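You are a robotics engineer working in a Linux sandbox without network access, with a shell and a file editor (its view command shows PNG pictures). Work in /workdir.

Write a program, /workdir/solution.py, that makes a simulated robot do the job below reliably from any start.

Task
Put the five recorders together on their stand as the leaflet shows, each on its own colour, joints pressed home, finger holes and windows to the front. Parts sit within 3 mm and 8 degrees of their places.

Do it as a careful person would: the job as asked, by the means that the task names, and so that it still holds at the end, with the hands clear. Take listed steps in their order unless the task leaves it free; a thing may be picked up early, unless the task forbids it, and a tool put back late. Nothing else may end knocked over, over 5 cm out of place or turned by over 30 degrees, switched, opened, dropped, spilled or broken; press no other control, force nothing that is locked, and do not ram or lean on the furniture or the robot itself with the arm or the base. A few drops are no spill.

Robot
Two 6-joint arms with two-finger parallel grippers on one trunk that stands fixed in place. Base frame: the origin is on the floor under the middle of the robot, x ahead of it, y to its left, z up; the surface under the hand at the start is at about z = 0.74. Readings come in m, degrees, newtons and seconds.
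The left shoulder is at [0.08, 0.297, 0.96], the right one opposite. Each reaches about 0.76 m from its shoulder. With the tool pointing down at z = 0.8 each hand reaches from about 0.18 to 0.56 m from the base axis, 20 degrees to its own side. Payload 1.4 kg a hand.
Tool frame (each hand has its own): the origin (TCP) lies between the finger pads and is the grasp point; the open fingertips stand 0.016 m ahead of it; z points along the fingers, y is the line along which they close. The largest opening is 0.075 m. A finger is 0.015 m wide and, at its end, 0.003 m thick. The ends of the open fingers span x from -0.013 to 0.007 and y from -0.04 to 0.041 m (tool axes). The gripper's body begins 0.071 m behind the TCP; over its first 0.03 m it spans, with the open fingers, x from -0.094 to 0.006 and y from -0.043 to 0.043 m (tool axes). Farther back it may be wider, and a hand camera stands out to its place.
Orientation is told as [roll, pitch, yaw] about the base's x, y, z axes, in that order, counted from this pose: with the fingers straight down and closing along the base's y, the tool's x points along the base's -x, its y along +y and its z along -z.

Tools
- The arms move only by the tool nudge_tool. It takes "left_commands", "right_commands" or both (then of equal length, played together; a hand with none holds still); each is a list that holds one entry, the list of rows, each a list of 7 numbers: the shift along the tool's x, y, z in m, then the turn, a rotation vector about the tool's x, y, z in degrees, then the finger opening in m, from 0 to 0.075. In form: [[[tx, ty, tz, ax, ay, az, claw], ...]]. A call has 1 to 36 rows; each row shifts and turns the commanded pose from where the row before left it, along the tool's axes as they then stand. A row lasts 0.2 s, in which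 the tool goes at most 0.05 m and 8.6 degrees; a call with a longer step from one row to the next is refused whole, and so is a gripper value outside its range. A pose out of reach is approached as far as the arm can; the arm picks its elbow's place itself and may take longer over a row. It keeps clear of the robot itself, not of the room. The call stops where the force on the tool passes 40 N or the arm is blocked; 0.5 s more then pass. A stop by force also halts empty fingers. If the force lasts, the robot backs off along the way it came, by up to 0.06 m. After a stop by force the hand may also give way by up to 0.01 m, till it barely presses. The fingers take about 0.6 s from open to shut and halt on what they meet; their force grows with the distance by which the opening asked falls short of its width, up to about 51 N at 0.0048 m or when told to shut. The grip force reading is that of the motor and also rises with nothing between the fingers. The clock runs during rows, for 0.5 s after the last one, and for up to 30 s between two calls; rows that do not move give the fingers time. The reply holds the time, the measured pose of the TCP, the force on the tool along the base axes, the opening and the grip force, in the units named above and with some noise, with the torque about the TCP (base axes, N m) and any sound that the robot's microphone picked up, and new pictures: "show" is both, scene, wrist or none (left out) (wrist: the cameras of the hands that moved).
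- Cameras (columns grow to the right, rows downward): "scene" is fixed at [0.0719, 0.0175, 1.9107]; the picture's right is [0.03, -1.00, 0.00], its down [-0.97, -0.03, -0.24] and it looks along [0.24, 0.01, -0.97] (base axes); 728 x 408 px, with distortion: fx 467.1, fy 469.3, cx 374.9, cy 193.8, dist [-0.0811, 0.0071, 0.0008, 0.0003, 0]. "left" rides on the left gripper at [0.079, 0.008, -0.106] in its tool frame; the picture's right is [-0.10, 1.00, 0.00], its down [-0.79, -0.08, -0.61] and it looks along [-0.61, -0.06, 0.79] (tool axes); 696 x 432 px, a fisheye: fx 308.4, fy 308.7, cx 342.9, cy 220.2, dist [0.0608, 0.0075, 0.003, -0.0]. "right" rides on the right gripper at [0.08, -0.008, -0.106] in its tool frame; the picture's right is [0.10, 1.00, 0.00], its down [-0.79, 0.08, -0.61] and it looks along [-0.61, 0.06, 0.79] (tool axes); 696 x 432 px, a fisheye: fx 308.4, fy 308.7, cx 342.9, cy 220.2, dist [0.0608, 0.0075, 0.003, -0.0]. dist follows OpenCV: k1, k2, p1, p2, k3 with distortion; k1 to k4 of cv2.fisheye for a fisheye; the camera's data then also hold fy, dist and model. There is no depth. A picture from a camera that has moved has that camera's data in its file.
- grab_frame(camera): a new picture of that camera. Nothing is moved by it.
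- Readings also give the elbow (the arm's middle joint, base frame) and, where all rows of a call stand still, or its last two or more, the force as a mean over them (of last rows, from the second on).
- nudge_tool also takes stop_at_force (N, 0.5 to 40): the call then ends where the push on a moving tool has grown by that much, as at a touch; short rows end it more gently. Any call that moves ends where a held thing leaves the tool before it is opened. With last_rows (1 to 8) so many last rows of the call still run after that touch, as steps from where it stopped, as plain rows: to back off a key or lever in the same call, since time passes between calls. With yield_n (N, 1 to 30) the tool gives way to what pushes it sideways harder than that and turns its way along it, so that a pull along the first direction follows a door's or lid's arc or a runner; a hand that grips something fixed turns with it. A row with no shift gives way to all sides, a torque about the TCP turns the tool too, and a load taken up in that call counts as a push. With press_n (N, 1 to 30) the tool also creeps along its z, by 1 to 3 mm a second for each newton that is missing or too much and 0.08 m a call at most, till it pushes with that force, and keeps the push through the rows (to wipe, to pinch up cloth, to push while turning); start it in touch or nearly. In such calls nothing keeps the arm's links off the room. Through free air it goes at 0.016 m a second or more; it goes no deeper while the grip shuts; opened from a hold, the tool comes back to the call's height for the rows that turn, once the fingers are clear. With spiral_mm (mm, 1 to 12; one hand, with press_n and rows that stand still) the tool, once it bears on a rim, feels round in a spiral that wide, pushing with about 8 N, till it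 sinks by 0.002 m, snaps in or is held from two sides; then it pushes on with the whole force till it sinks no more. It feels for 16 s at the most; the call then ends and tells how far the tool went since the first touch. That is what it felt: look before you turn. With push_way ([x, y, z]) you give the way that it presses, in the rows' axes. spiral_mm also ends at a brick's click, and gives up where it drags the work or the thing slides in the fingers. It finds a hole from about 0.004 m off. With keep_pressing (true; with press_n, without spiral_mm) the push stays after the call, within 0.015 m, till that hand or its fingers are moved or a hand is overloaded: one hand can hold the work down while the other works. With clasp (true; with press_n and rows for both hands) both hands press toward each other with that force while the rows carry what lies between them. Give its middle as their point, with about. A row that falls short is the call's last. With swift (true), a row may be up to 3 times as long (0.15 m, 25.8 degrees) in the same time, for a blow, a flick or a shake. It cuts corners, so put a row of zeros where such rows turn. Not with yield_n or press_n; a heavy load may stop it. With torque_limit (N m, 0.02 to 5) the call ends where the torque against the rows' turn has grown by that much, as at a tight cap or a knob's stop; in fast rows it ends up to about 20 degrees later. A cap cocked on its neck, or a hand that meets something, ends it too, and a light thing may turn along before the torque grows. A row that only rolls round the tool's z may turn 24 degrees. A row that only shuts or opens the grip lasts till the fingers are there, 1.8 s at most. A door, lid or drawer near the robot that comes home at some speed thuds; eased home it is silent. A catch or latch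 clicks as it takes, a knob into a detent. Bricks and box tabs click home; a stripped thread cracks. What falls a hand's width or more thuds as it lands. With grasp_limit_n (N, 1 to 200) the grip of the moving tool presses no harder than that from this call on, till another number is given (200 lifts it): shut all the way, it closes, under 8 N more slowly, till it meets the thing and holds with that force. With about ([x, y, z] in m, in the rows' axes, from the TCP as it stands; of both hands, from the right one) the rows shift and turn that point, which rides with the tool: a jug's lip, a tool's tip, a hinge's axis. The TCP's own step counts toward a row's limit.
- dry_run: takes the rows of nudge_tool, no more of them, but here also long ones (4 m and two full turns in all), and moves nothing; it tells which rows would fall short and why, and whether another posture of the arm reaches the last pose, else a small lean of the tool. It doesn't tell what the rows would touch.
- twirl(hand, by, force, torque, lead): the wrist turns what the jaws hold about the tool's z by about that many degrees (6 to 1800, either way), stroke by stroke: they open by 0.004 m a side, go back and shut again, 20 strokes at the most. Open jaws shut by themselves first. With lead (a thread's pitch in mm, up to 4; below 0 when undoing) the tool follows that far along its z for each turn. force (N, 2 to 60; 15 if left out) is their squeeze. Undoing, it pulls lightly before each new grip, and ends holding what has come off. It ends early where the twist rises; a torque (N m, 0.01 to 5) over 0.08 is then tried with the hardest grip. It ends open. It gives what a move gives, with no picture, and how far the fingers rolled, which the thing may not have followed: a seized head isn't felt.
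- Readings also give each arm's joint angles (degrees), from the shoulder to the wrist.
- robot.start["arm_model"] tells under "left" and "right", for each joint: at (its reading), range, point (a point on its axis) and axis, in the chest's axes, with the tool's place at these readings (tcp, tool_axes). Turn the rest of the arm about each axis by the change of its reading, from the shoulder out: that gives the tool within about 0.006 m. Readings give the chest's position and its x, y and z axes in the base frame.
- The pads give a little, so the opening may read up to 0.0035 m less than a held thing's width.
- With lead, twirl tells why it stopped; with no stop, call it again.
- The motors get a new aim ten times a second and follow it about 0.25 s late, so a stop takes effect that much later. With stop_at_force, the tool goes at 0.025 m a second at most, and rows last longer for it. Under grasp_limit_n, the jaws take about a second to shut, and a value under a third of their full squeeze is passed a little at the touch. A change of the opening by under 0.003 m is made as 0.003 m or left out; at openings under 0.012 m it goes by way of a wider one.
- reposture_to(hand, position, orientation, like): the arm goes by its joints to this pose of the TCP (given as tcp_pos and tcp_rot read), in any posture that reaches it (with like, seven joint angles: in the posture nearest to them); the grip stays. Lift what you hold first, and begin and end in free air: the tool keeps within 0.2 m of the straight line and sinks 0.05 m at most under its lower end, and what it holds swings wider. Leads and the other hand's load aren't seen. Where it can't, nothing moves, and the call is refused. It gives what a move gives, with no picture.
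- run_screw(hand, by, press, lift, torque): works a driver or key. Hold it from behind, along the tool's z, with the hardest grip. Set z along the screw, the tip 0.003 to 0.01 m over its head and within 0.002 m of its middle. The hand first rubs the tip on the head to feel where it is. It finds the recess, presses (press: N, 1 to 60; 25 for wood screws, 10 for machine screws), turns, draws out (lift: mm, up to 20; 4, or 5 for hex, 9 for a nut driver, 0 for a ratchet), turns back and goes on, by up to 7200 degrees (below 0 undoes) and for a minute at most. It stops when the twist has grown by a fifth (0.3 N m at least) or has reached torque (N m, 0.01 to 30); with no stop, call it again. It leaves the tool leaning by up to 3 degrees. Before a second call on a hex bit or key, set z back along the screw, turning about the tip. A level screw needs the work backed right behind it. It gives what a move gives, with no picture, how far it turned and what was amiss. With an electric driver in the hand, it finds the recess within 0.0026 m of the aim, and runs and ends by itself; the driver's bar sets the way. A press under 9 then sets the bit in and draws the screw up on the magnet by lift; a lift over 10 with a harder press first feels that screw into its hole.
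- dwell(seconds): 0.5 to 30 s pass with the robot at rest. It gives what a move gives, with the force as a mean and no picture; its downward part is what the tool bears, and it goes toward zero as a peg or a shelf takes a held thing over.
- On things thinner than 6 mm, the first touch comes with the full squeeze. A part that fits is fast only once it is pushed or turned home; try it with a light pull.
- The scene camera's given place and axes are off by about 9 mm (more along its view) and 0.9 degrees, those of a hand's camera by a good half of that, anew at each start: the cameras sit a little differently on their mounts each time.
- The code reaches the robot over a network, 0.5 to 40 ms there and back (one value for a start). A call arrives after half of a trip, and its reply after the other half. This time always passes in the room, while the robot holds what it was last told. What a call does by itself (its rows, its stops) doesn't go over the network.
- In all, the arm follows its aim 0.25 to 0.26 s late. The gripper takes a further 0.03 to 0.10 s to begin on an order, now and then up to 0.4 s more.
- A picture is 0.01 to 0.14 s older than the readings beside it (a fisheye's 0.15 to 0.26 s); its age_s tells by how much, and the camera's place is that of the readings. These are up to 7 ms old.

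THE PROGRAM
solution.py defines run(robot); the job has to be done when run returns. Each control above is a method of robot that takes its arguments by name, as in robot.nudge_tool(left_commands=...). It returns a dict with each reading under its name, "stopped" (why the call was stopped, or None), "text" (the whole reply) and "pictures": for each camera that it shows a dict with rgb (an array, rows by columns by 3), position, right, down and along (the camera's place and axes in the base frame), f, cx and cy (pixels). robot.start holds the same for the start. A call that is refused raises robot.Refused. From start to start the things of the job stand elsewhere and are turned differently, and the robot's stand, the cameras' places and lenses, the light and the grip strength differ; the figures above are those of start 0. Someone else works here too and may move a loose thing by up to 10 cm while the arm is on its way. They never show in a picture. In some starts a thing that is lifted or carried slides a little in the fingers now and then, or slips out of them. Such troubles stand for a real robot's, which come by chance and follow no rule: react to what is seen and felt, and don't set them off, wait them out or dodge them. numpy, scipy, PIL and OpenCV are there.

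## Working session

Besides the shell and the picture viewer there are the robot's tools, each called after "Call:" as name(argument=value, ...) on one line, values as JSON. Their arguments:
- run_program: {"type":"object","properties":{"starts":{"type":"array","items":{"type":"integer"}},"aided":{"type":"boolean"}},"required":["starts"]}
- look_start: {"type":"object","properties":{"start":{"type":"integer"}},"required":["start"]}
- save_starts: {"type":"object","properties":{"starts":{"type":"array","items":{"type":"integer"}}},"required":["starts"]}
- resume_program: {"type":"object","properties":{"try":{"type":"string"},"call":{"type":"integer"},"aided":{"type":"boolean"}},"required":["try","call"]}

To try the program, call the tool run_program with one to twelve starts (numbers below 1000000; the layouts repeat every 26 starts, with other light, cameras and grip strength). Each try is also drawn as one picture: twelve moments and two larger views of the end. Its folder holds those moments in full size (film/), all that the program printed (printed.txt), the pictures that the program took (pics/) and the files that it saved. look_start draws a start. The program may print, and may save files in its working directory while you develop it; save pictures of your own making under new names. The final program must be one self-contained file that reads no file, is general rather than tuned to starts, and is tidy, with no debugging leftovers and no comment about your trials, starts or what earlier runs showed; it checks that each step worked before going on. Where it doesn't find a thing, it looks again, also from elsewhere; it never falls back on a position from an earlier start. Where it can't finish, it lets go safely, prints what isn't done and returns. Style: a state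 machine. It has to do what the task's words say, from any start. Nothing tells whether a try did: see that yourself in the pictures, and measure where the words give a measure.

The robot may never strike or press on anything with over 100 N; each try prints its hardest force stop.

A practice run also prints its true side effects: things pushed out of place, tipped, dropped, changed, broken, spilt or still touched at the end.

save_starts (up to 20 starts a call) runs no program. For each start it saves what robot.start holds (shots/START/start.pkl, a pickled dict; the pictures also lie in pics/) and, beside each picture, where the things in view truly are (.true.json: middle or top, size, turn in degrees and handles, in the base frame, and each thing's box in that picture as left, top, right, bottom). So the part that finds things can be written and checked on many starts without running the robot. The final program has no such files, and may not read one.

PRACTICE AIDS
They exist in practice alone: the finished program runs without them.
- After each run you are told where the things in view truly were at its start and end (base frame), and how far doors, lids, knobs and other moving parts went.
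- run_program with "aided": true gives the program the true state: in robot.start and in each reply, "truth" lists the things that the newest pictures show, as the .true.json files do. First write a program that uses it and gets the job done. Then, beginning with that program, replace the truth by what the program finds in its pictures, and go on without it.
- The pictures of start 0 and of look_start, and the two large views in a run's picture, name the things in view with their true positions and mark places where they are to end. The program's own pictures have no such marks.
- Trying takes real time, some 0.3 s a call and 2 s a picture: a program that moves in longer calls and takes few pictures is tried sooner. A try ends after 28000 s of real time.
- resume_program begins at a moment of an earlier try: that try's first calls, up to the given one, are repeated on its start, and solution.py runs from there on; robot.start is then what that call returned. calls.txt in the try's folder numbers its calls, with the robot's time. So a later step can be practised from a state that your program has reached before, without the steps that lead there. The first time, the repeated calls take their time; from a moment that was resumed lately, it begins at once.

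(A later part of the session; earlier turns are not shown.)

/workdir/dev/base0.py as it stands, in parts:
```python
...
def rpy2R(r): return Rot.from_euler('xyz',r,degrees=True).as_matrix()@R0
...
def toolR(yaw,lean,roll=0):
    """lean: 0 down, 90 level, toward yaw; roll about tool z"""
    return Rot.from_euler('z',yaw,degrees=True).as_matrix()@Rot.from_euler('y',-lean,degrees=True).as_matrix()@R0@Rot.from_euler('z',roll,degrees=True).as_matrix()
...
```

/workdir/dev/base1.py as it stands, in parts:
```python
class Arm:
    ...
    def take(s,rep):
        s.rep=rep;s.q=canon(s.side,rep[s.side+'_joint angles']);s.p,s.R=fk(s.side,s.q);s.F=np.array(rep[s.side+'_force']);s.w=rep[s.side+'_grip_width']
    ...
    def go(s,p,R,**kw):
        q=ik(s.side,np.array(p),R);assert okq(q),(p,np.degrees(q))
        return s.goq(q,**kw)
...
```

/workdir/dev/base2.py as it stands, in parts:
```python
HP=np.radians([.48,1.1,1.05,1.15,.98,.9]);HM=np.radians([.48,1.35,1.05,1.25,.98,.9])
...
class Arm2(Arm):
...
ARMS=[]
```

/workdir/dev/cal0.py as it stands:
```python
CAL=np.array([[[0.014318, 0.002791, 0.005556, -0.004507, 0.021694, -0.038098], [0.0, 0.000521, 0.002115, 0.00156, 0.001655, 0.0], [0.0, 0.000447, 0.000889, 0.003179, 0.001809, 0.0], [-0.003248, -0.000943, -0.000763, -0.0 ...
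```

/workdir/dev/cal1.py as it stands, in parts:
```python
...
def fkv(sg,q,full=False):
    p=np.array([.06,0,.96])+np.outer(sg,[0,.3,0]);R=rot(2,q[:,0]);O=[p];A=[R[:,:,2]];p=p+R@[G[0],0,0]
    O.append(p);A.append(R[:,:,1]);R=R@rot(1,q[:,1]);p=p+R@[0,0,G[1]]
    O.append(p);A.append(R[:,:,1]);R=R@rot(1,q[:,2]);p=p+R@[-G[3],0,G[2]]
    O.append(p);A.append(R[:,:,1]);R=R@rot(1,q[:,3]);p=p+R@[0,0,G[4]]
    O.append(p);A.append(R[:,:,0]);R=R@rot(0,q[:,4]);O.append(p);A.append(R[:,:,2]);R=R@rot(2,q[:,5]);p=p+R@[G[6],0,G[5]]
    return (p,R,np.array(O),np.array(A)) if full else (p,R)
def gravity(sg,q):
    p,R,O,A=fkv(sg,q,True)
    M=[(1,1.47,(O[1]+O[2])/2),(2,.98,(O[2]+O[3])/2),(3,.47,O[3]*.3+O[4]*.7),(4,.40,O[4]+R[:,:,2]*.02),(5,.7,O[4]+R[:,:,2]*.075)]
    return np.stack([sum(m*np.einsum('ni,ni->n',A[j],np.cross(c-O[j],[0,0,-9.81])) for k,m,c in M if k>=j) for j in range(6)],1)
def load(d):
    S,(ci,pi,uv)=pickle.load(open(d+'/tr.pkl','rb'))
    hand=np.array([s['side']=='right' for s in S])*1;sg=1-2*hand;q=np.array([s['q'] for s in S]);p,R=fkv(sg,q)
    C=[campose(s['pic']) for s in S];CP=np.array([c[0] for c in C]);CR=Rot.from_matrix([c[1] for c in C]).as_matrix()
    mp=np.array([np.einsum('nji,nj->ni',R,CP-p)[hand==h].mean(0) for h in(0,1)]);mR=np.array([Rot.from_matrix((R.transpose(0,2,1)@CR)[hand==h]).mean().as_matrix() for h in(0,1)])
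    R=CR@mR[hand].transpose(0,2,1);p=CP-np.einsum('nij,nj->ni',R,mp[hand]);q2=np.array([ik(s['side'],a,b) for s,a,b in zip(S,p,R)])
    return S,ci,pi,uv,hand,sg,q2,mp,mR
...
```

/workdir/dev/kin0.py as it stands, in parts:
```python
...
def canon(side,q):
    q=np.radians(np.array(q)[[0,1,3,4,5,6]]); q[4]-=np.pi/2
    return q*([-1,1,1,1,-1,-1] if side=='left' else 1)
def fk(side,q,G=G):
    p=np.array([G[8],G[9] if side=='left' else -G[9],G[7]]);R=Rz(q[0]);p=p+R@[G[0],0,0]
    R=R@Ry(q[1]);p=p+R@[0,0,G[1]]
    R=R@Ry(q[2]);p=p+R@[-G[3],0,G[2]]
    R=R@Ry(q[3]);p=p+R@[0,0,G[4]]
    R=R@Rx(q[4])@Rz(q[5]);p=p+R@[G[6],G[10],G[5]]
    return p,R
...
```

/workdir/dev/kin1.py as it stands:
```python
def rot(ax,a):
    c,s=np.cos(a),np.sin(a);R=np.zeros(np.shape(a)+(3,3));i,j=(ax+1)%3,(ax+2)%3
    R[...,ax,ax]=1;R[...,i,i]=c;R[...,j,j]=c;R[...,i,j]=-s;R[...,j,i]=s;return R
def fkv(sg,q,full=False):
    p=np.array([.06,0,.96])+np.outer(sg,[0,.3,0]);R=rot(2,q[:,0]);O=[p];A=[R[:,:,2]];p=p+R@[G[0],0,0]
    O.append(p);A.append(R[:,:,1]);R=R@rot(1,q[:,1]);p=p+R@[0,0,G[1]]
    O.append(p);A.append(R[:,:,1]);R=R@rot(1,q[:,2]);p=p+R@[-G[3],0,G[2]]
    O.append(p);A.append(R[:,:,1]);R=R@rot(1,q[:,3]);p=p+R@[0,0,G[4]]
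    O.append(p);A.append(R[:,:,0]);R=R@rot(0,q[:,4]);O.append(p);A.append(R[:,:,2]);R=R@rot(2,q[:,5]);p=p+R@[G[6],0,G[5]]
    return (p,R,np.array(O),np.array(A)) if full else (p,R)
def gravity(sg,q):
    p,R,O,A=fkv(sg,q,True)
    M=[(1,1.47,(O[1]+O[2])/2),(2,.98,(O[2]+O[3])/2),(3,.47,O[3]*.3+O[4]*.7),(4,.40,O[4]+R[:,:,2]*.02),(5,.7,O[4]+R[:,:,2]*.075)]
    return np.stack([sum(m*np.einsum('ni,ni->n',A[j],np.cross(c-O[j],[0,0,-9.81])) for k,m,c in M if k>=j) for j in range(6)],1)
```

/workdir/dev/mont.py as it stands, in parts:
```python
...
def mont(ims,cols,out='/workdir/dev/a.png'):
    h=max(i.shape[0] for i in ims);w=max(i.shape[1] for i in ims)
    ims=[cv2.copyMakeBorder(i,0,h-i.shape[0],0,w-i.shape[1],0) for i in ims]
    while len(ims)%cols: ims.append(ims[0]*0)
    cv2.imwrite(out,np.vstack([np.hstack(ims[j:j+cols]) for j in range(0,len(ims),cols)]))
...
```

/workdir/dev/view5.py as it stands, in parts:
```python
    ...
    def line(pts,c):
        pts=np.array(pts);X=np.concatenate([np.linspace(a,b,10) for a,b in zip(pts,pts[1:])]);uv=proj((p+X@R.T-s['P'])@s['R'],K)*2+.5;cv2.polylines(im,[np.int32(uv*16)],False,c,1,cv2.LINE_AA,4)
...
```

View /workdir/start0/pics/000_scene.png

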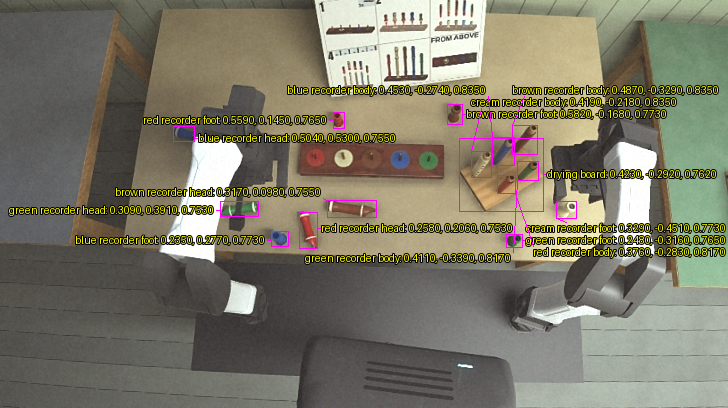

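View /workdir/dev/lay.png

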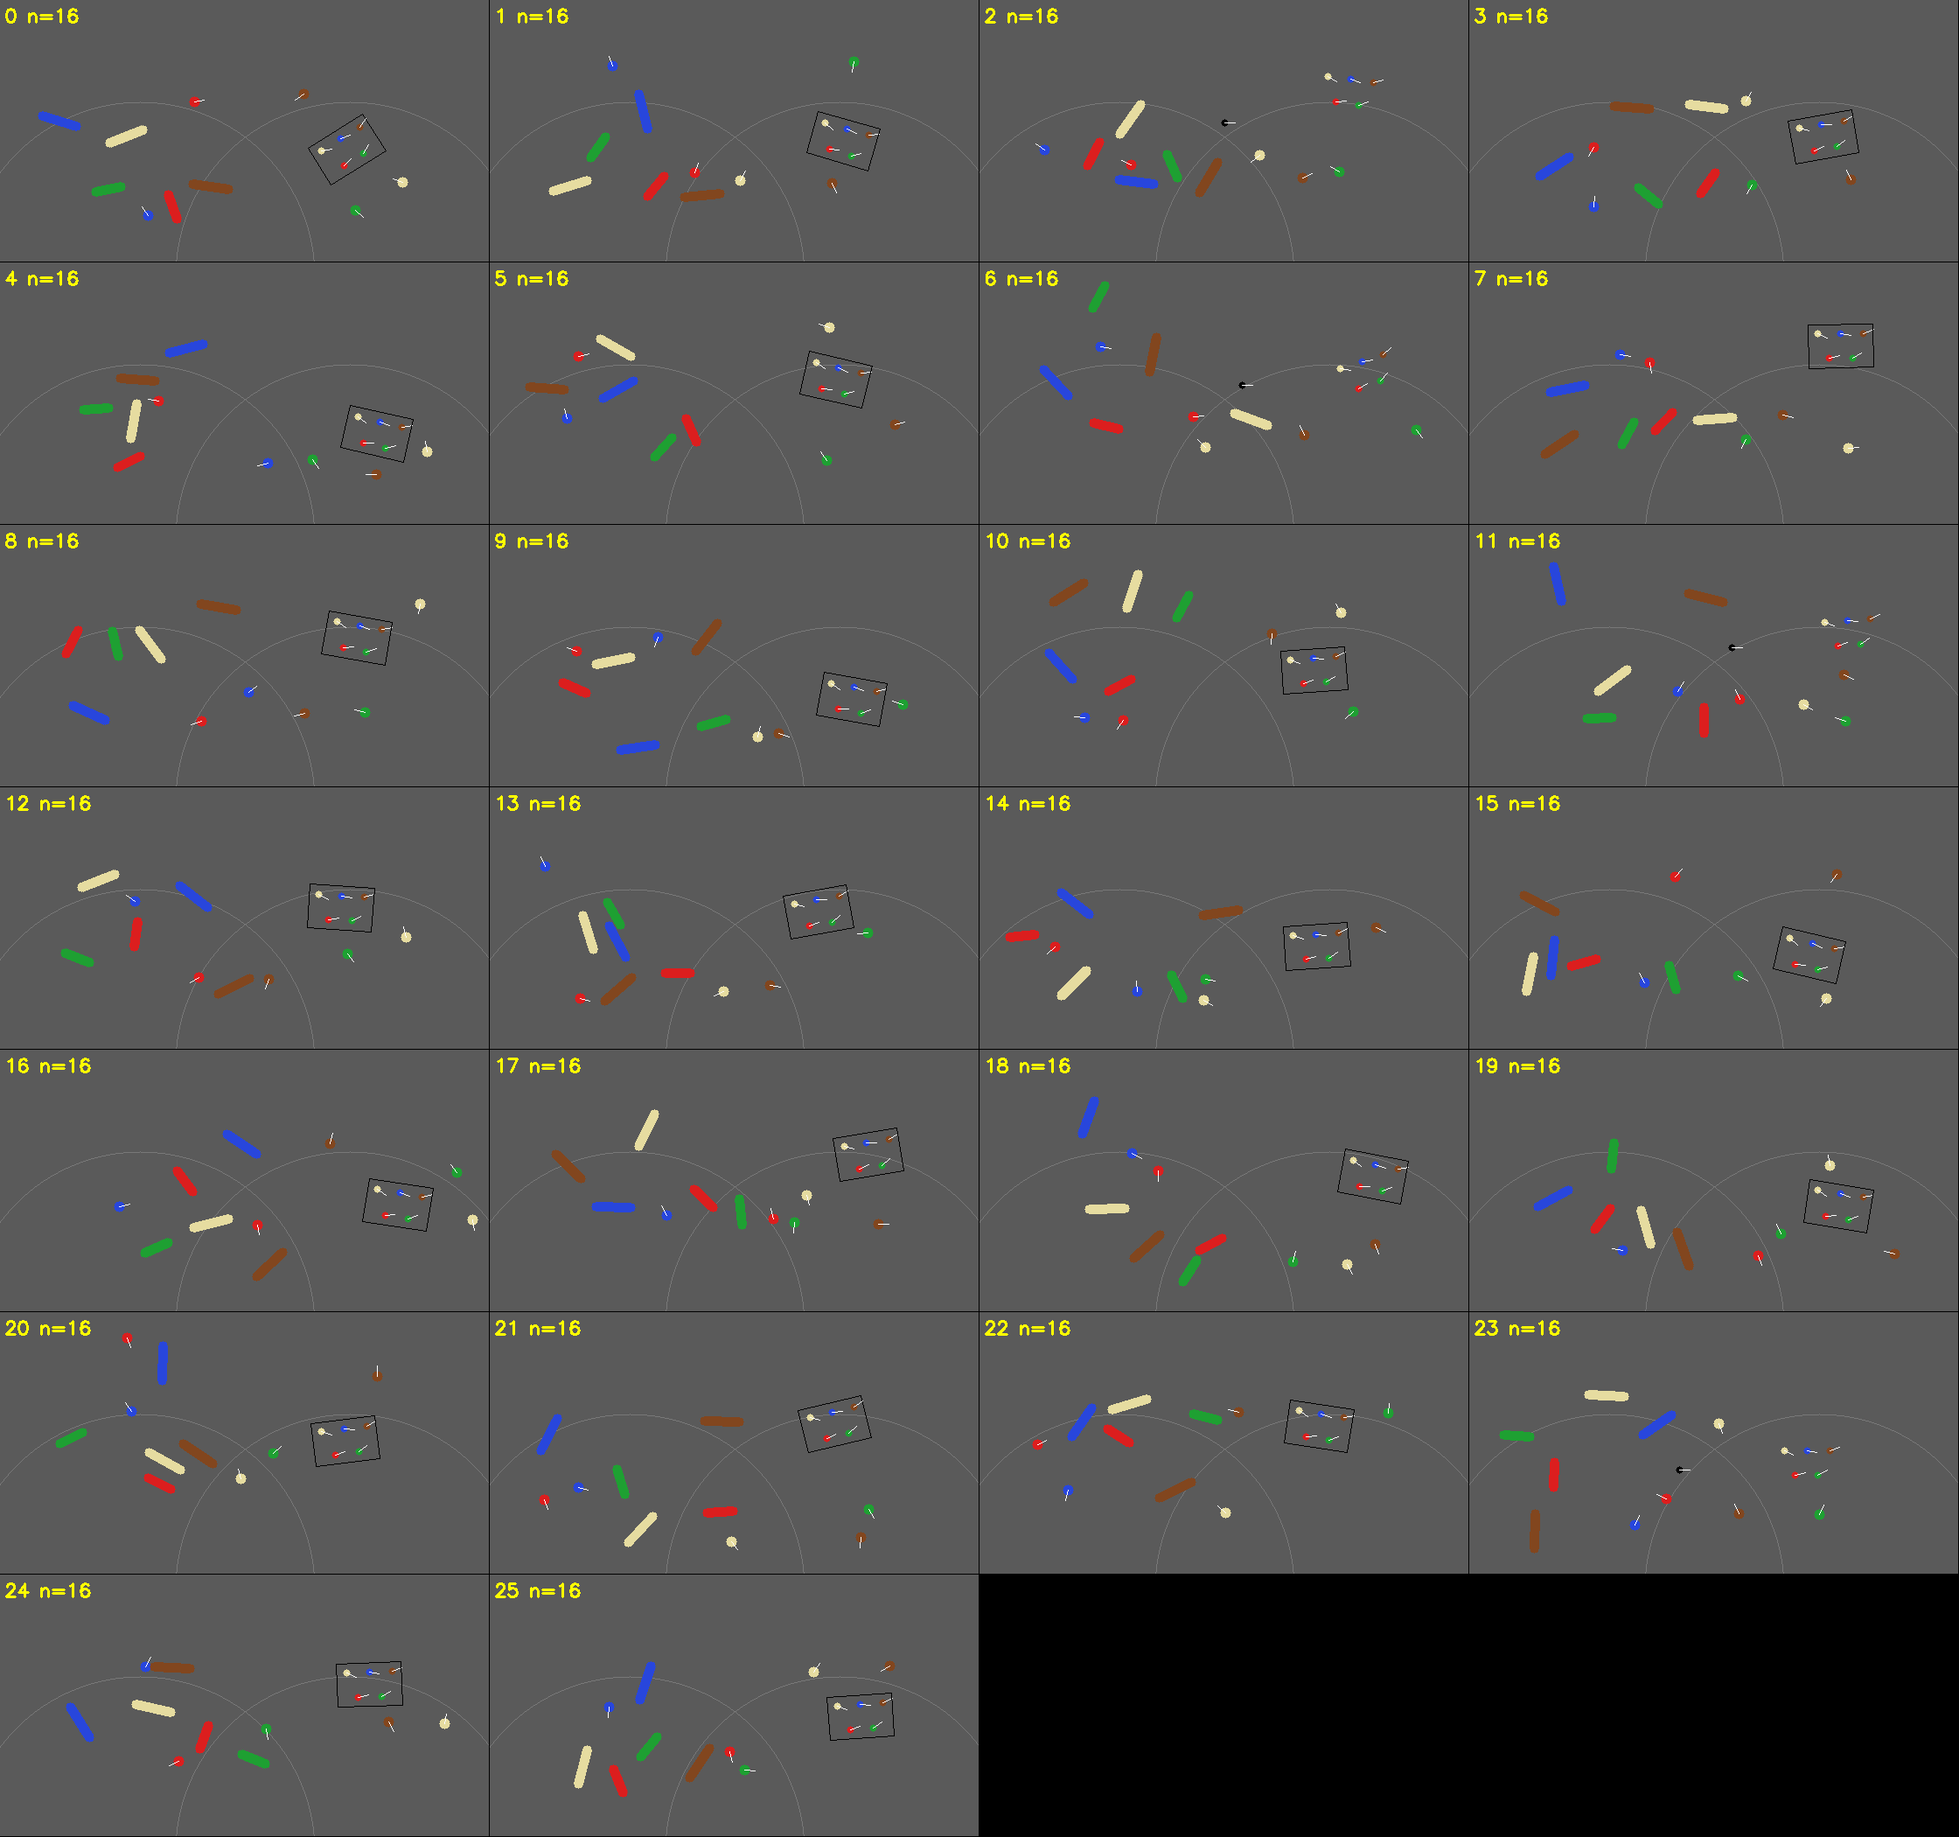

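```bash
cd /workdir/dev; cat > v6.py <<'E'
from view1 import *
ims=[]
for r in ('008','009'):
    S=[l for l in pickle.load(open(f'../runs/{r}_start0/log.pkl','rb')) if l['kind']=='shot']
    for i,s in enumerate(S):
        im=cv2.resize((255*(s['pic']['rgb']/255.)**.7).astype(np.uint8)[...,::-1],None,fx=.45,fy=.45,interpolation=cv2.INTER_AREA);cv2.putText(im,f"{r} {i} {s['side']} {s['tag']}",(3,12),0,.4,(0,255,255));ims.append(im)
mont(ims,6);print(len(ims))
E
python3 v6.py; cat ../runs/009_start0/printed.txt | cut -c1-170 | head -60
```

```text
38
at tcp [ 330.2 -451.6  795.2] F [ 0.2  0.6 -3.1] w 0.05 0.1 | (array([ 329., -451.,  773.]), 69.0, 0) []
shut tcp [ 330.9 -452.   795.5] F [1.  0.3 0.3] w 0.0251 51.0 | (array([ 328., -453.,  773.]), 68.0, 0) []
over tcp [448.4 123.2 868.8] F [-7.1 -9.1  0. ] w 0.0251 51.2 | (array([442., 117., 849.]), 148.0, 1) []
over tcp [459.1 134.9 870.4] F [-7.6 -9.5 -0.5] w 0.0251 50.9 | (array([454., 130., 852.]), 148.0, 0) []
down tcp [456.  132.1 861.2] F [7.  7.2 0.8] w 0.0251 50.8 | (array([451., 127., 842.]), 148.0, 1) []
down tcp [458.7 135.2 859.4] F [0.7 2.  3.6] w 0.0251 51.0 | (array([454., 130., 840.]), 148.0, 0) []
down tcp [462.7 139.4 858.2] F [4.2 4.1 6.7] w 0.0251 50.9 | (array([457., 134., 840.]), 147.0, 3) []
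down tcp [463.6 140.3 857.7] F [2.4 1.7 5.8] w 0.0251 51.4 | (array([458., 134., 839.]), 147.0, 4) []
down tcp [466.3 143.1 856.5] F [1.  0.2 5.9] w 0.0248 50.9 | (array([459., 136., 839.]), 145.0, 8) []
down tcp [469.  147.  854.8] F [-0.6 -1.4  6. ] w 0.0246 51.2 | (array([462., 137., 837.]), 143.0, 12) []
down tcp [470.8 148.1 853.8] F [0.8 1.1 7.2] w 0.0244 51.6 | (array([463., 138., 837.]), 141.0, 15) []
push tcp [470.6 147.9 852.3] F [1.9 1.1 7.1] w 0.0244 51.4 | (array([463., 138., 837.]), 140.0, 15) []
push tcp [471.8 149.2 851.8] F [1.7 1.9 8.2] w 0.0232 51.0 | (array([463., 138., 837.]), 131.0, 15) []
push tcp [472.  149.4 851.7] F [1.2 2.1 8.8] w 0.0232 51.4 | (array([463., 138., 837.]), 131.0, 15) []
push tcp [473.  150.5 850. ] F [1.5 0.9 9.6] w 0.0232 51.4 | (array([464., 139., 836.]), 132.0, 17) []
push tcp [474.3 152.  849.4] F [ 3.   1.5 10.3] w 0.0232 51.3 | (array([464., 140., 835.]), 132.0, 19) []
open tcp [475.2 151.3 854. ] F [ -9.9 -10.   -0.9] w 0.0454 0.1 | (array([538., 133., 755.]), -27.0, 93) []
up tcp [456.4 133.2 863.2] F [6.4 8.2 0.6] w 0.0454 0.0 | (array([539., 133., 754.]), -76.0, 93) []
at tcp [ 421.5 -217.4  872.1] F [-4.9 -1.3  1.1] w 0.0503 0.2 | (array([ 419., -218.,  835.]), -83.0, 0) []
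shut tcp [ 421.7 -218.1  871.9] F [-5.6  0.5  0.2] w 0.021 50.8 | (array([ 419., -219.,  835.]), -83.0, 1) []
up tcp [ 420.5 -219.3  970.3] F [-0.5  0.9 -4.1] w 0.0211 51.2 | (array([ 415., -222.,  934.]), -81.0, 1) []
over tcp [450.4 123.5 951.9] F [ 1.1  1.4 -2.8] w 0.0211 51.2 | (array([444., 119., 915.]), -45.0, 1) []
over tcp [544.9 139.2 958. ] F [-7.2 -8.1 -1.4] w 0.0211 51.0 | (array([539., 134., 923.]), -45.0, 0) []
down tcp [544.  136.3 949.4] F [0.4 0.6 3. ] w 0.0211 50.9 | (array([539., 131., 915.]), -45.0, 1) []
down tcp [545.3 136.8 951. ] F [0.5 1.5 2.8] w 0.0211 51.2 | (array([540., 132., 915.]), -45.0, 0) []
down tcp [543.5 137.6 946.7] F [0.3 0.1 2.2] w 0.0211 50.8 | (array([538., 133., 912.]), -45.0, 0) []
push tcp [544.2 138.4 945.7] F [1.  0.7 3.6] w 0.0211 51.0 | (array([539., 133., 910.]), -45.0, 0) []
push tcp [543.8 137.9 942.4] F [ 1.1 -0.3  2.5] w 0.0211 51.0 | (array([539., 133., 907.]), -45.0, 0) []
push tcp [543.6 137.6 938.7] F [ 0.6 -0.3  2.2] w 0.0211 50.7 | (array([538., 133., 904.]), -45.0, 1) []
push tcp [544.  138.  936.5] F [2.  0.6 3. ] w 0.0211 51.2 | (array([539., 133., 901.]), -45.0, 0) []
push tcp [543.9 137.8 932.7] F [2.6 0.3 2.7] w 0.0211 51.2 | (array([538., 133., 898.]), -45.0, 1) []
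push tcp [544.1 138.  930.9] F [ 0.7 -0.3  3.3] w 0.0211 51.1 | (array([539., 133., 895.]), -45.0, 0) []
push tcp [544.2 138.  926.5] F [0.8 0.  3.3] w 0.0211 51.3 | (array([539., 133., 891.]), -45.0, 1) []
push tcp [543.8 137.5 923.4] F [ 0.8 -0.3  2.7] w 0.0211 51.1 | (array([538., 133., 888.]), -45.0, 0) []
push tcp [543.1 136.8 919.2] F [0.5 0.2 2.7] w 0.0211 51.4 | (array([538., 132., 884.]), -45.0, 1) []
push tcp [543.  136.6 917.4] F [ 1.8 -0.2  2.4] w 0.0211 50.8 | (array([538., 132., 882.]), -45.0, 1) []
push tcp [542.6 136.1 913.7] F [1.  1.2 2.7] w 0.0211 51.1 | (array([537., 132., 879.]), -45.0, 1) []
push tcp [542.7 136.2 913.2] F [ 0.4 -0.1  3.3] w 0.0211 51.3 | (array([537., 132., 879.]), -45.0, 0) []
push tcp [542.4 135.8 910.5] F [1.2 0.1 3.1] w 0.0211 50.7 | (array([537., 131., 875.]), -46.0, 0) []
push tcp [542.3 135.2 906.5] F [0.5 0.9 2.8] w 0.0211 50.9 | (array([537., 131., 871.]), -46.0, 1) []
push tcp [541.7 134.5 901.8] F [1.  0.8 3. ] w 0.0211 51.2 | (array([536., 130., 867.]), -46.0, 1) []
push tcp [542.3 135.2 901.5] F [0.5 0.8 2.7] w 0.0211 51.0 | (array([537., 131., 866.]), -46.0, 0) []
foot tcp [542.3 135.2 901.5] F [0.5 0.8 2.7] w 0.0211 51.0 | (array([539., 133., 754.]), -76.0, 93) []
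open tcp [541.1 135.  899.1] F [ 4.4  3.2 -0.6] w 0.0451 0.1 | (array([461.,  71., 775.]), 97.0, 89) []
up tcp [494.7 114.2 921.1] F [7.4 6.7 0. ] w 0.0451 0.0 | (array([461.,  71., 775.]), 97.0, 89) []
```

View /workdir/dev/a.png

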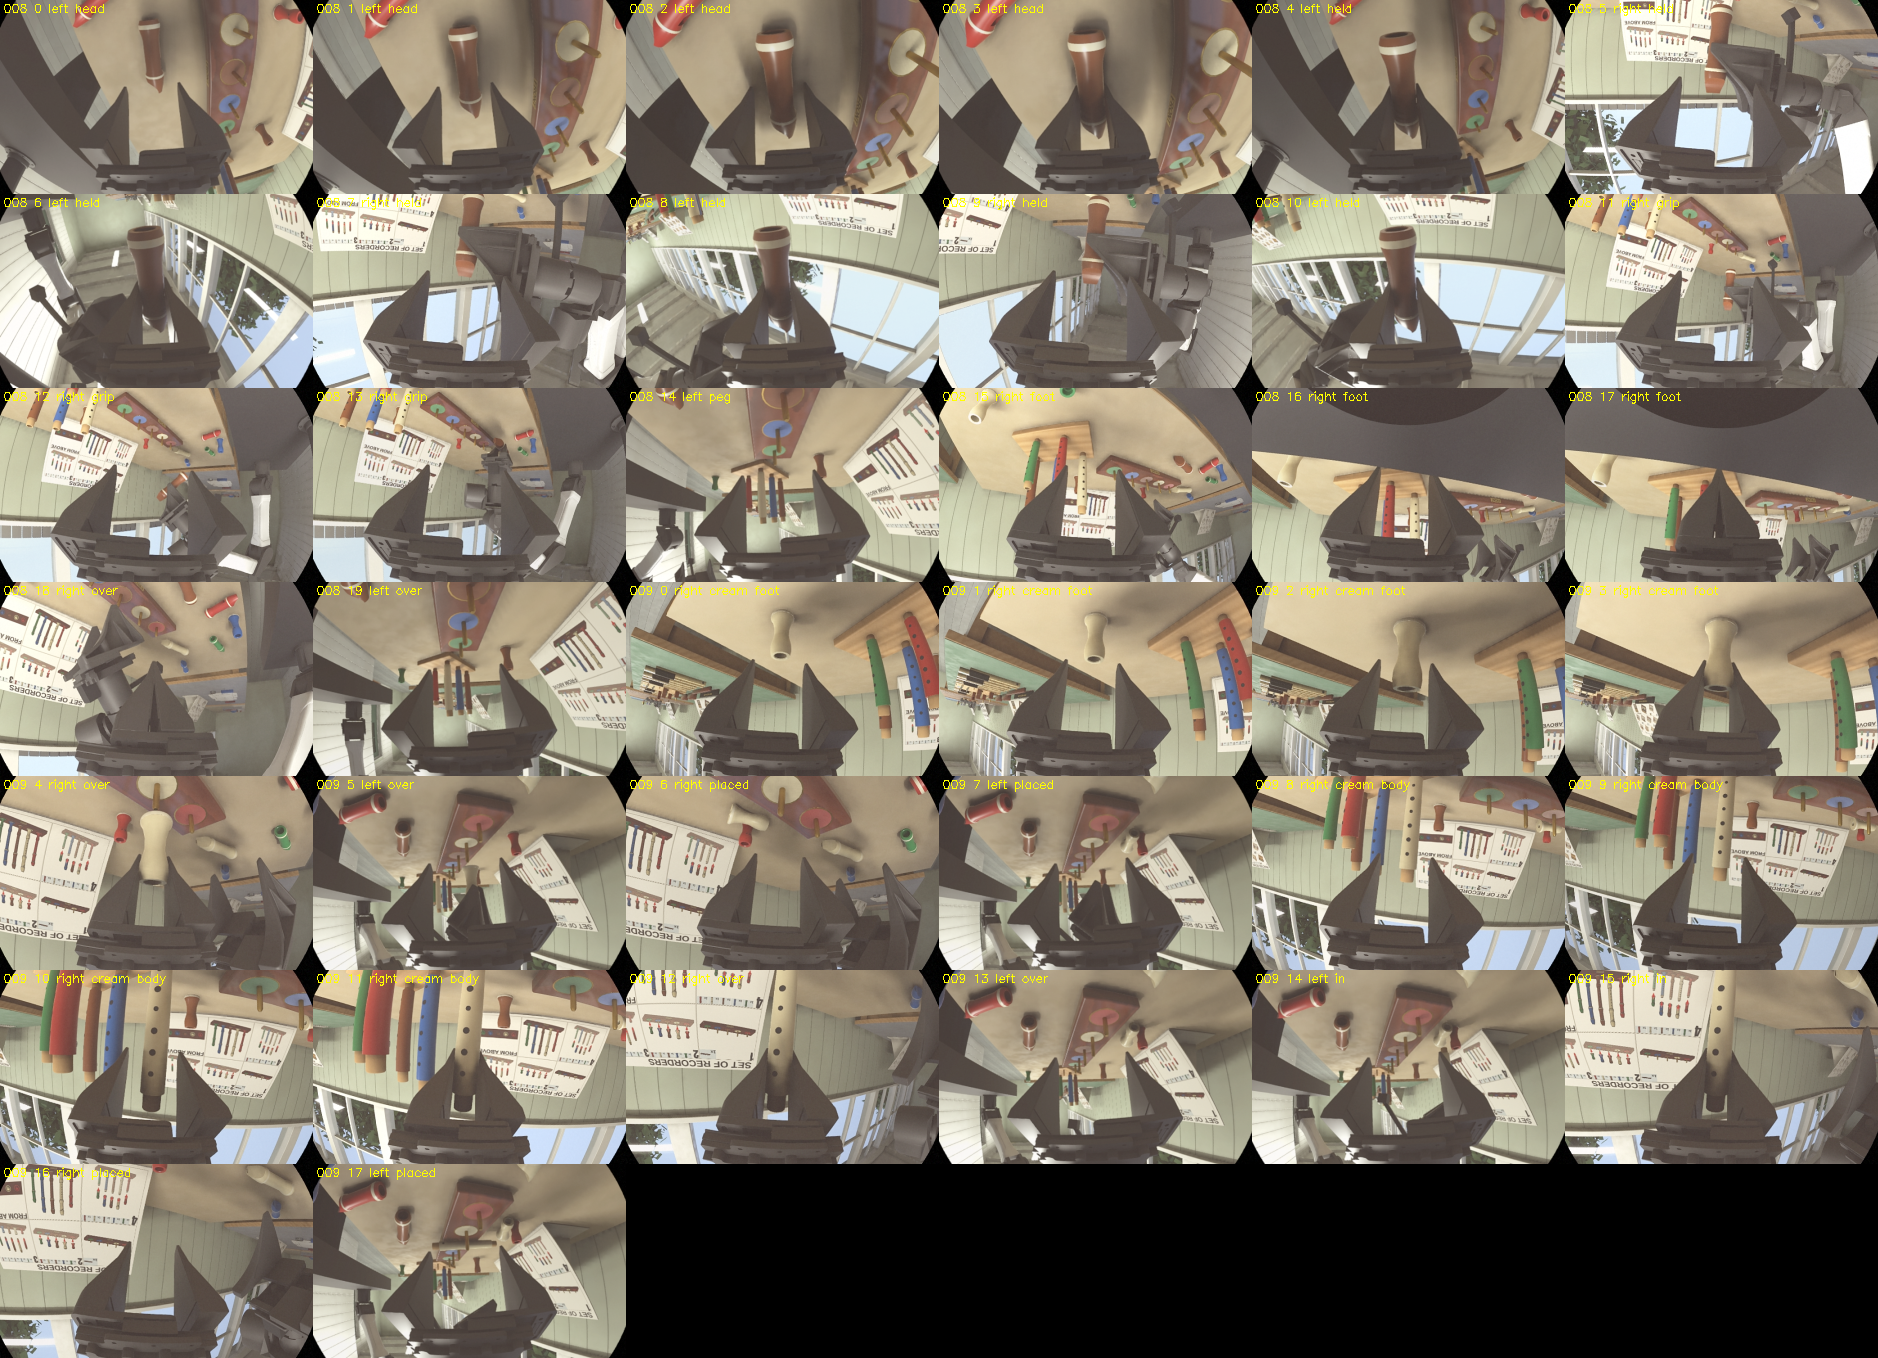

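```bash
cd /workdir/dev; cat > exp6.py <<'E'
def run(robot):
    log=[];rng=np.random.default_rng(1)
    L=Arm2(robot,'left',log);R=Arm2(robot,'right',log);ARMS[:]=[L,R]
    L.go([.5,.2,1.05],toolR(-15,55));R.go([.5,-.05,1.05],toolR(25,45))
    data=[]
    for k in range(220):
        cmd={};rec={}
        for A in ARMS:
            ex=np.radians(rng.uniform(-.4,1.2,6))*(1 if k%3 else .5)
            qc=A.q+(HP+ex)*np.where(rng.random(6)<.5+np.clip((HOME.setdefault(A.side,A.q)-A.q)*10,-.5,.5),1,-1)
            if k>=110: qc=np.where(rng.random(6)<.4,qc,A.q)
            p,Rr=fk(A.side,A.qc);p2,R2=fk(A.side,qc)
            cmd[A.side+'_commands']=[[[*map(float,Rr.T@(p2-p)),*map(float,Rot.from_matrix(Rr.T@R2).as_rotvec(degrees=True)),.075]]]
            rec[A.side]=(A.qc,qc);A.qc=qc
        rep=robot.nudge_tool(**cmd)
        rep2=robot.dwell(seconds=2) if k%10==0 else None
        for A in ARMS: A.take(rep2 or rep)
        data.append((rec,rep,rep2))
    pickle.dump(data,open('data.pkl','wb'))
HOME={}
E
cat base0.py kin0.py kin1.py cal0.py base1.py base2.py exp6.py > ../solution.py
```

```text
(no output)
```

Call:
run_program(starts=[0], aided=true)

```text
start 0: the program crashed; ended at 33 s after 29 calls; force stops 0; side effects: none; picture: runs/010_start0/film.png
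truly, at the start (base frame, m): red recorder foot middle [0.559, 0.145, 0.765], turned -79.0 degrees; cream recorder foot middle [0.329, -0.451, 0.773], turned 69.0 degrees; brown recorder foot middle [0.582, -0.168, 0.773], turned 125.0 degrees; blue recorder foot middle [0.235, 0.277, 0.773], turned 35.0 degrees; green recorder foot middle [0.248, -0.316, 0.765], turned -128.0 degrees; red recorder body middle [0.376, -0.283, 0.817], turned -46.0 degrees; red recorder head middle [0.258, 0.206, 0.753], turned 20.0 degrees; cream recorder body middle [0.419, -0.218, 0.835], turned -83.0 degrees; cream recorder head middle [0.46, 0.338, 0.755], turned 111.0 degrees; brown recorder body middle [0.487, -0.329, 0.835], turned -38.0 degrees; brown recorder head middle [0.317, 0.098, 0.755], turned 82.0 degrees; blue recorder body middle [0.453, -0.274, 0.835], turned -68.0 degrees; blue recorder head middle [0.504, 0.53, 0.755], turned 74.0 degrees; green recorder body middle [0.411, -0.339, 0.817], turned -30.0 degrees; green recorder head middle [0.309, 0.391, 0.753], turned -79.0 degrees; drying board middle [0.423, -0.292, 0.762], turned -58.0 degrees
truly, at the end (base frame, m): red recorder foot middle [0.559, 0.145, 0.765], turned -79.0 degrees; cream recorder foot middle [0.329, -0.451, 0.773], turned 69.0 degrees; brown recorder foot middle [0.582, -0.168, 0.773], turned 125.0 degrees; blue recorder foot middle [0.235, 0.277, 0.773], turned 35.0 degrees; green recorder foot middle [0.248, -0.316, 0.765], turned -128.0 degrees; red recorder body middle [0.376, -0.283, 0.817], turned -46.0 degrees; red recorder head middle [0.258, 0.206, 0.753], turned 20.0 degrees; cream recorder body middle [0.419, -0.218, 0.835], turned -83.0 degrees; cream recorder head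 middle [0.46, 0.338, 0.755], turned 111.0 degrees; brown recorder body middle [0.487, -0.329, 0.835], turned -38.0 degrees; brown recorder head middle [0.317, 0.098, 0.755], turned 82.0 degrees; blue recorder body middle [0.453, -0.274, 0.835], turned -68.0 degrees; blue recorder head middle [0.504, 0.53, 0.755], turned 74.0 degrees; green recorder body middle [0.411, -0.339, 0.817], turned -30.0 degrees; green recorder head middle [0.309, 0.391, 0.753], turned -79.0 degrees; recorder stand middle [0.45, 0.05, 0.773], turned -90.0 degrees
Traceback (most recent call last):
  File "solution.py", line 155, in run
    rep=robot.nudge_tool(**cmd)
Refused: row 1 steps farther than a row can; nothing moved
```

```bash
cd /workdir/dev; sed -i 's/rep=robot.nudge_tool(\*\*cmd)/rep=robot.nudge_tool(**cmd,swift=max(max(np.linalg.norm(c[0][0][:3])\/.049,np.linalg.norm(c[0][0][3:6])\/8.5) for c in cmd.values()).item()>1)/' exp6.py; cat base0.py kin0.py kin1.py cal0.py base1.py base2.py exp6.py > ../solution.py
```

```text
(no output)
```

Call:
run_program(starts=[0], aided=true)

```text
start 0: the program ran to its end; ended at 232 s after 244 calls; force stops 0; side effects: none; picture: runs/011_start0/film.png
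truly, at the start (base frame, m): red recorder foot middle [0.559, 0.145, 0.765], turned -79.0 degrees; cream recorder foot middle [0.329, -0.451, 0.773], turned 69.0 degrees; brown recorder foot middle [0.582, -0.168, 0.773], turned 125.0 degrees; blue recorder foot middle [0.235, 0.277, 0.773], turned 35.0 degrees; green recorder foot middle [0.248, -0.316, 0.765], turned -128.0 degrees; red recorder body middle [0.376, -0.283, 0.817], turned -46.0 degrees; red recorder head middle [0.258, 0.206, 0.753], turned 20.0 degrees; cream recorder body middle [0.419, -0.218, 0.835], turned -83.0 degrees; cream recorder head middle [0.46, 0.338, 0.755], turned 111.0 degrees; brown recorder body middle [0.487, -0.329, 0.835], turned -38.0 degrees; brown recorder head middle [0.317, 0.098, 0.755], turned 82.0 degrees; blue recorder body middle [0.453, -0.274, 0.835], turned -68.0 degrees; blue recorder head middle [0.504, 0.53, 0.755], turned 74.0 degrees; green recorder body middle [0.411, -0.339, 0.817], turned -30.0 degrees; green recorder head middle [0.309, 0.391, 0.753], turned -79.0 degrees; drying board middle [0.423, -0.292, 0.762], turned -58.0 degrees
truly, at the end (base frame, m): red recorder foot middle [0.559, 0.145, 0.765], turned -79.0 degrees; cream recorder foot middle [0.329, -0.451, 0.773], turned 69.0 degrees; brown recorder foot middle [0.582, -0.168, 0.773], turned 125.0 degrees; blue recorder foot middle [0.235, 0.277, 0.773], turned 35.0 degrees; green recorder foot middle [0.248, -0.316, 0.765], turned -128.0 degrees; red recorder body middle [0.376, -0.283, 0.817], turned -46.0 degrees; red recorder head middle [0.258, 0.206, 0.753], turned 20.0 degrees; cream recorder body middle [0.419, -0.218, 0.835], turned -83.0 degrees; cream recorder head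 middle [0.46, 0.338, 0.755], turned 111.0 degrees; brown recorder body middle [0.487, -0.329, 0.835], turned -38.0 degrees; brown recorder head middle [0.317, 0.098, 0.755], turned 82.0 degrees; blue recorder body middle [0.453, -0.274, 0.835], turned -68.0 degrees; blue recorder head middle [0.504, 0.53, 0.755], turned 74.0 degrees; green recorder body middle [0.411, -0.339, 0.817], turned -30.0 degrees; green recorder head middle [0.309, 0.391, 0.753], turned -79.0 degrees; recorder stand middle [0.45, 0.05, 0.773], turned -90.0 degrees
```

```bash
cd /workdir/dev; cat > plot.py <<'E'
import numpy as np,cv2
COLS=[(255,0,0),(0,0,255),(0,150,0),(200,0,200),(0,150,200),(0,0,0)]
def scatter(sets,xl,yl,title='',w=420,h=300,gx=None,gy=None,r=1):
    im=np.full((h,w,3),255,np.uint8);X=lambda x:int((x-xl[0])/(xl[1]-xl[0])*(w-1));Y=lambda y:int((1-(y-yl[0])/(yl[1]-yl[0]))*(h-1))
    for g,l,f in((gx,xl,0),(gy,yl,1)):
        if g:
            for v in np.arange(np.ceil(l[0]/g),l[1]/g+.01)*g:
                c=(120,)*3 if abs(v)<1e-9 else (225,)*3
                if f: cv2.line(im,(0,Y(v)),(w,Y(v)),c);cv2.putText(im,f'{v:g}',(0,Y(v)),0,.3,(0,0,0))
                else: cv2.line(im,(X(v),0),(X(v),h),c);cv2.putText(im,f'{v:g}',(X(v),h-3),0,.3,(0,0,0))
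    for k,(x,y) in enumerate(sets):
        for a,b in zip(x,y):
            if np.isfinite(a+b): cv2.circle(im,(X(a),Y(b)),r,COLS[k%6],-1)
    cv2.putText(im,title,(30,14),0,.5,(0,0,0));cv2.rectangle(im,(0,0),(w-1,h-1),(0,0,0));return im
E
cat > id2.py <<'E'
from cal1 import *; from plot import *; from mont import mont
D=pickle.load(open('../runs/011_start0/data.pkl','rb'))
def fine(side,rep):
    q=canon(side,rep[side+'_joint angles']);sg=np.array([1 if side=='left' else -1]);p,R,O,A=fkv(sg,q[None],True);p,R,O,A=p[0],R[0],O[:,0],A[:,0]
    J=np.cross(A,p-O).T;Je=np.cross(A,O[2]-O).T*[1,1,0,0,0,0]
    e=np.r_[(rep[side+'_tcp_pos']-p)/1e-4,Rot.from_matrix(rpy2R(rep[side+'_tcp_rot'])@R.T).as_rotvec()/1e-3,(rep[side+'_elbow']-O[2])/1e-4,np.zeros(6)]
    M=np.vstack([J/1e-4,A.T/1e-3,Je/1e-4,np.eye(6)/5e-4]);d=np.linalg.lstsq(M,e,rcond=None)[0];RES.append(e-M@d);return q+d
RES=[];ims=[]
for side in('left','right'):
    qc=np.degrees([d[0][side][1] for d in D]);q1=np.degrees([fine(side,d[1]) for d in D]);q2=np.degrees([fine(side,d[2] or d[1]) for d in D])
    print(side,'creep',(q2-q1)[::10].std(0))
    x=(qc[1:]-q2[:-1]);y=(q1[1:]-q2[:-1])
    for j in range(6): ims.append(scatter([(x[:109,j],(x-y)[:109,j]),(x[109:,j],(x-y)[109:,j])],(-2.5,2.5),(-1.8,1.8),f'{side} {j}',gx=.5,gy=.5,w=480,h=400))
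print(np.std(RES,0),np.mean(RES,0));mont(ims,4);print(D[3][1]['text'])
E
python3 id2.py
```

```text
left creep [0.04 0.04 0.03 0.12 0.08 0.07]
right creep [0.03 0.02 0.1  0.14 0.11 0.11]
[0.93 0.65 0.73 0.53 0.55 0.66 2.21 2.86 1.94 0.92 1.19 0.95 0.6  0.5  0.3 ] [ 0.19 -0.01 -0.44  0.06 -0.18 -0.   -0.38  0.15  1.9  -0.09 -0.12 -0.58 -0.03 -0.   -0.01]
clock: 12.9
left_tcp_pos: [0.5029, 0.2, 1.0397]
left_tcp_rot: [5.0, -53.4, -17.9]
left_force: [1.6, -0.1, -2.8]
left_ft_torque: [-0.13, -0.04, 0.01]
left_grip_width: 0.075
left_grasp_force: 0.1
left_joint angles: [13.5, 3.2, 0.0, 101.9, 21.4, 91.4, -2.6]
left_elbow: [0.0943, 0.2921, 1.2239]
right_tcp_pos: [0.501, -0.0565, 1.0516]
right_tcp_rot: [1.3, -44.8, 22.3]
right_force: [-0.9, 1.0, 1.0]
right_ft_torque: [0.04, -0.11, 0.08]
right_grip_width: 0.075
right_grasp_force: 0.1
right_joint angles: [29.8, 21.9, 0.0, 70.7, 42.7, 94.0, 5.3]
right_elbow: [0.163, -0.241, 1.2051]
left joints allow a turn about the tool's z of: [110.0, -120.0]
right joints allow a turn about the tool's z of: [110.0, -120.0]
chest position: [0.0001, -0.0, 0.9602]
chest axes: [[1.0, 0.0, 0.0], [0.0, 1.0, 0.0], [0.0, 0.0, 1.0]]
```

View /workdir/dev/a.png

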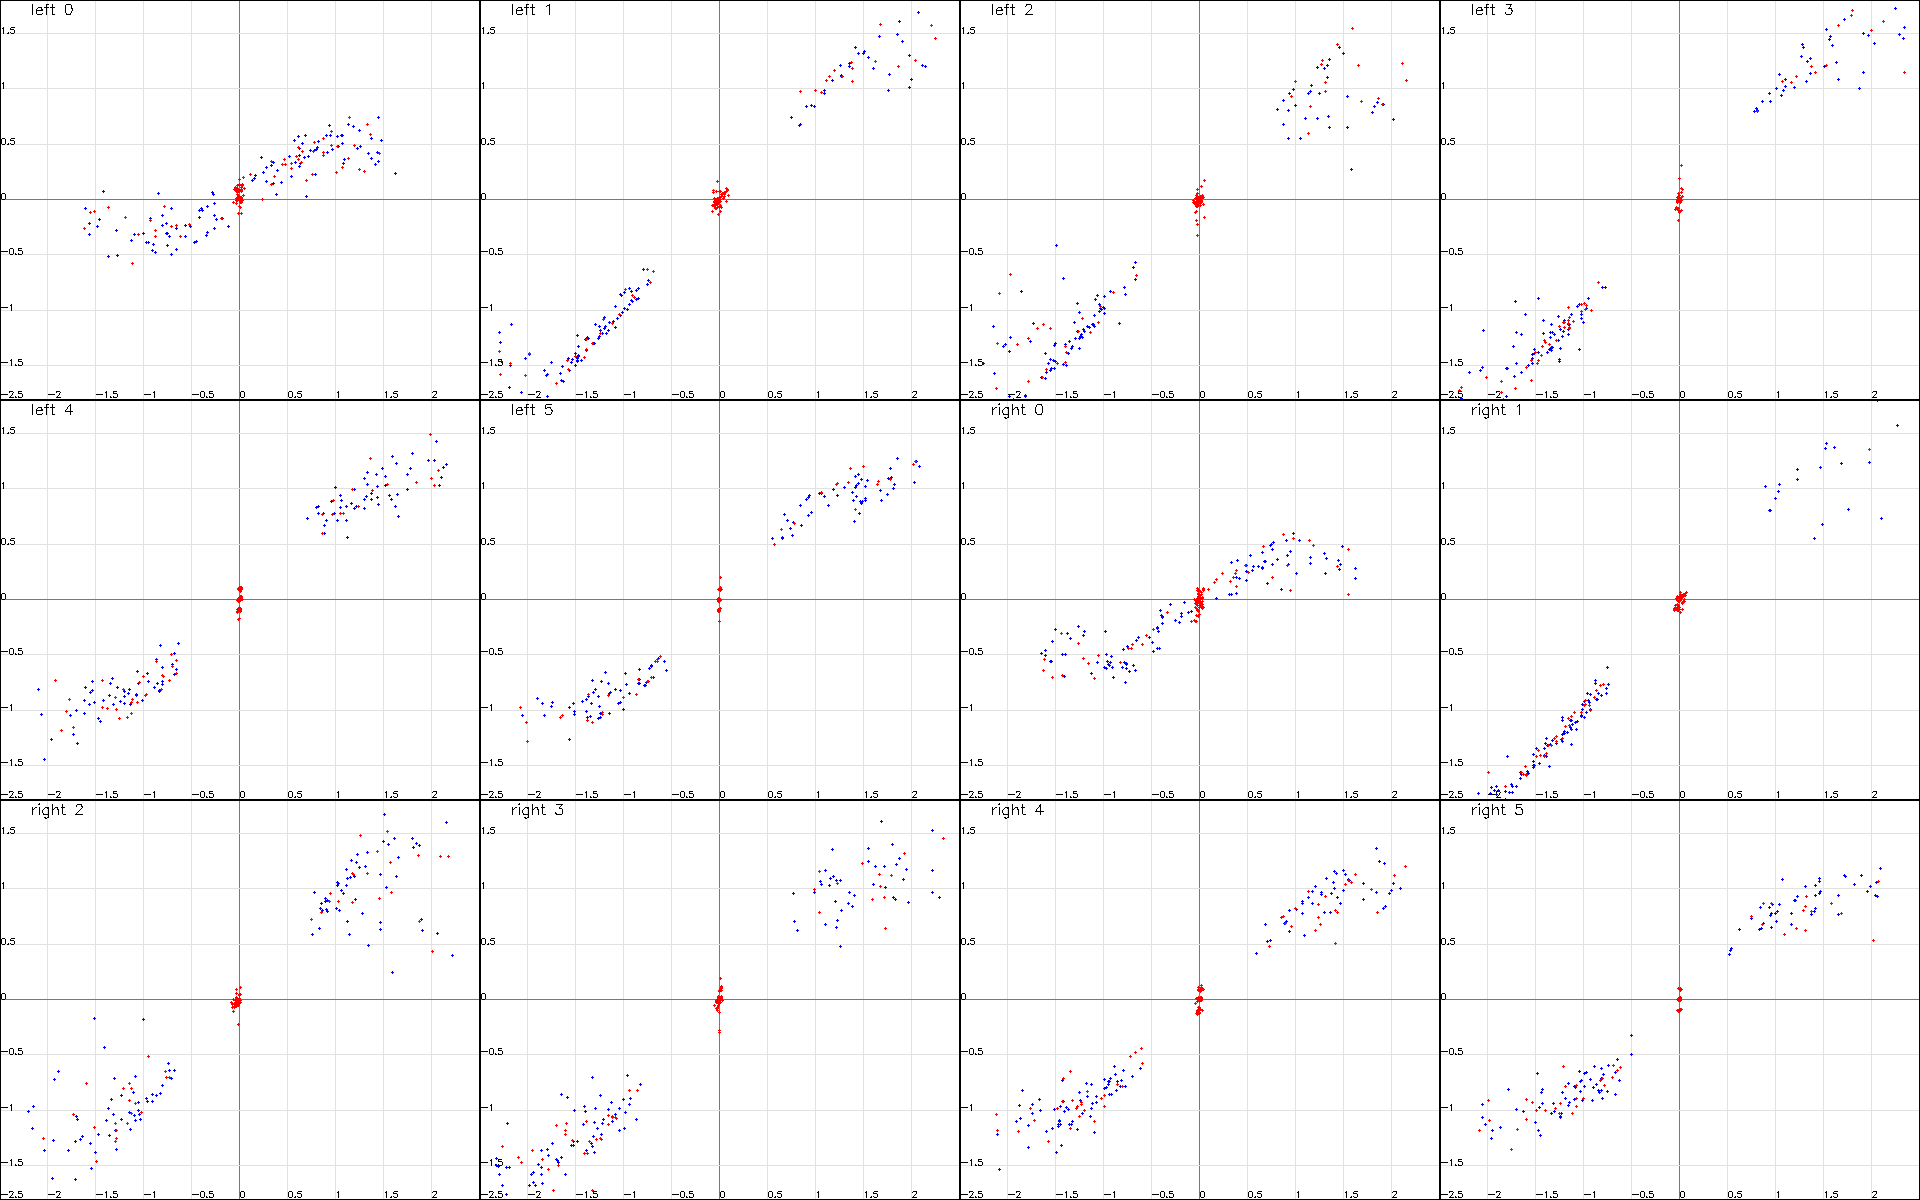

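```bash
cd /workdir/dev; cat > id3.py <<'E'
from cal1 import *; from plot import *; from mont import mont
D=pickle.load(open('../runs/011_start0/data.pkl','rb'))
KP=np.array([80,80,80,10,10,10.])
def fine(side,rep):
    q=canon(side,rep[side+'_joint angles']);sg=np.array([1 if side=='left' else -1]);p,R,O,A=fkv(sg,q[None],True);p,R,O,A=p[0],R[0],O[:,0],A[:,0]
    J=np.cross(A,p-O).T;Je=np.cross(A,O[2]-O).T*[1,1,0,0,0,0]
    e=np.r_[(rep[side+'_tcp_pos']-p)/1e-4,Rot.from_matrix(rpy2R(rep[side+'_tcp_rot'])@R.T).as_rotvec()/3e-3,(rep[side+'_elbow']-O[2])/1e-4,np.zeros(6)]
    M=np.vstack([J/1e-4,A.T/3e-3,Je/1e-4,np.eye(6)/5e-4]);d=np.linalg.lstsq(M,e,rcond=None)[0]
    return q+d,J.T@rep[side+'_force']+A@rep[side+'_ft_torque'],gravity(sg,q[None])[0]
ims=[]
for side in('left','right'):
    qc=np.degrees([d[0][side][1] for d in D]);F=np.array([fine(side,d[1]) for d in D]);q1=np.degrees(F[:,0]);q2=np.degrees([fine(side,d[2] or d[1])[0] for d in D])
    x=(qc[1:]-q2[:-1]);y=(q1[1:]-q2[:-1]);l0=(qc-q2)[:-1];l1=x-y;print(F[:,2].mean(0))
    for j in range(6):
        m=abs(x[:,j])<.15
        if side=='left':
            ims.append(scatter([((l1-l0)[m,j],y[m,j]),((l1-l0)[~m,j],y[~m,j])],(-3,3),(-.8,.8),f'{side} {j} dq vs dlead',gx=.5,gy=.1,w=320,h=400))
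    if side=='left':
      for j in range(6): ims.append(scatter([((qc-q1)[:,j],F[:,1,j]/KP[j]*57.3)],(-3,3),(-3,3),f'{side} {j} tau vs lead',gx=1,gy=1,w=320,h=300))
      for j in range(6):
        m=abs(y[:,j])>.25;ims.append(scatter([(q1[1:][m,j]-q1[:,j].mean(),l1[m,j])],(-3,3),(-2,2),f'{side} {j} lead vs q',gx=1,gy=.5,w=320,h=400))
mont(ims,6)
E
python3 id3.py
```

```text
[0.   6.72 6.37 1.28 0.   0.  ]
[ 0.    9.57  6.12  1.07 -0.03  0.  ]
```

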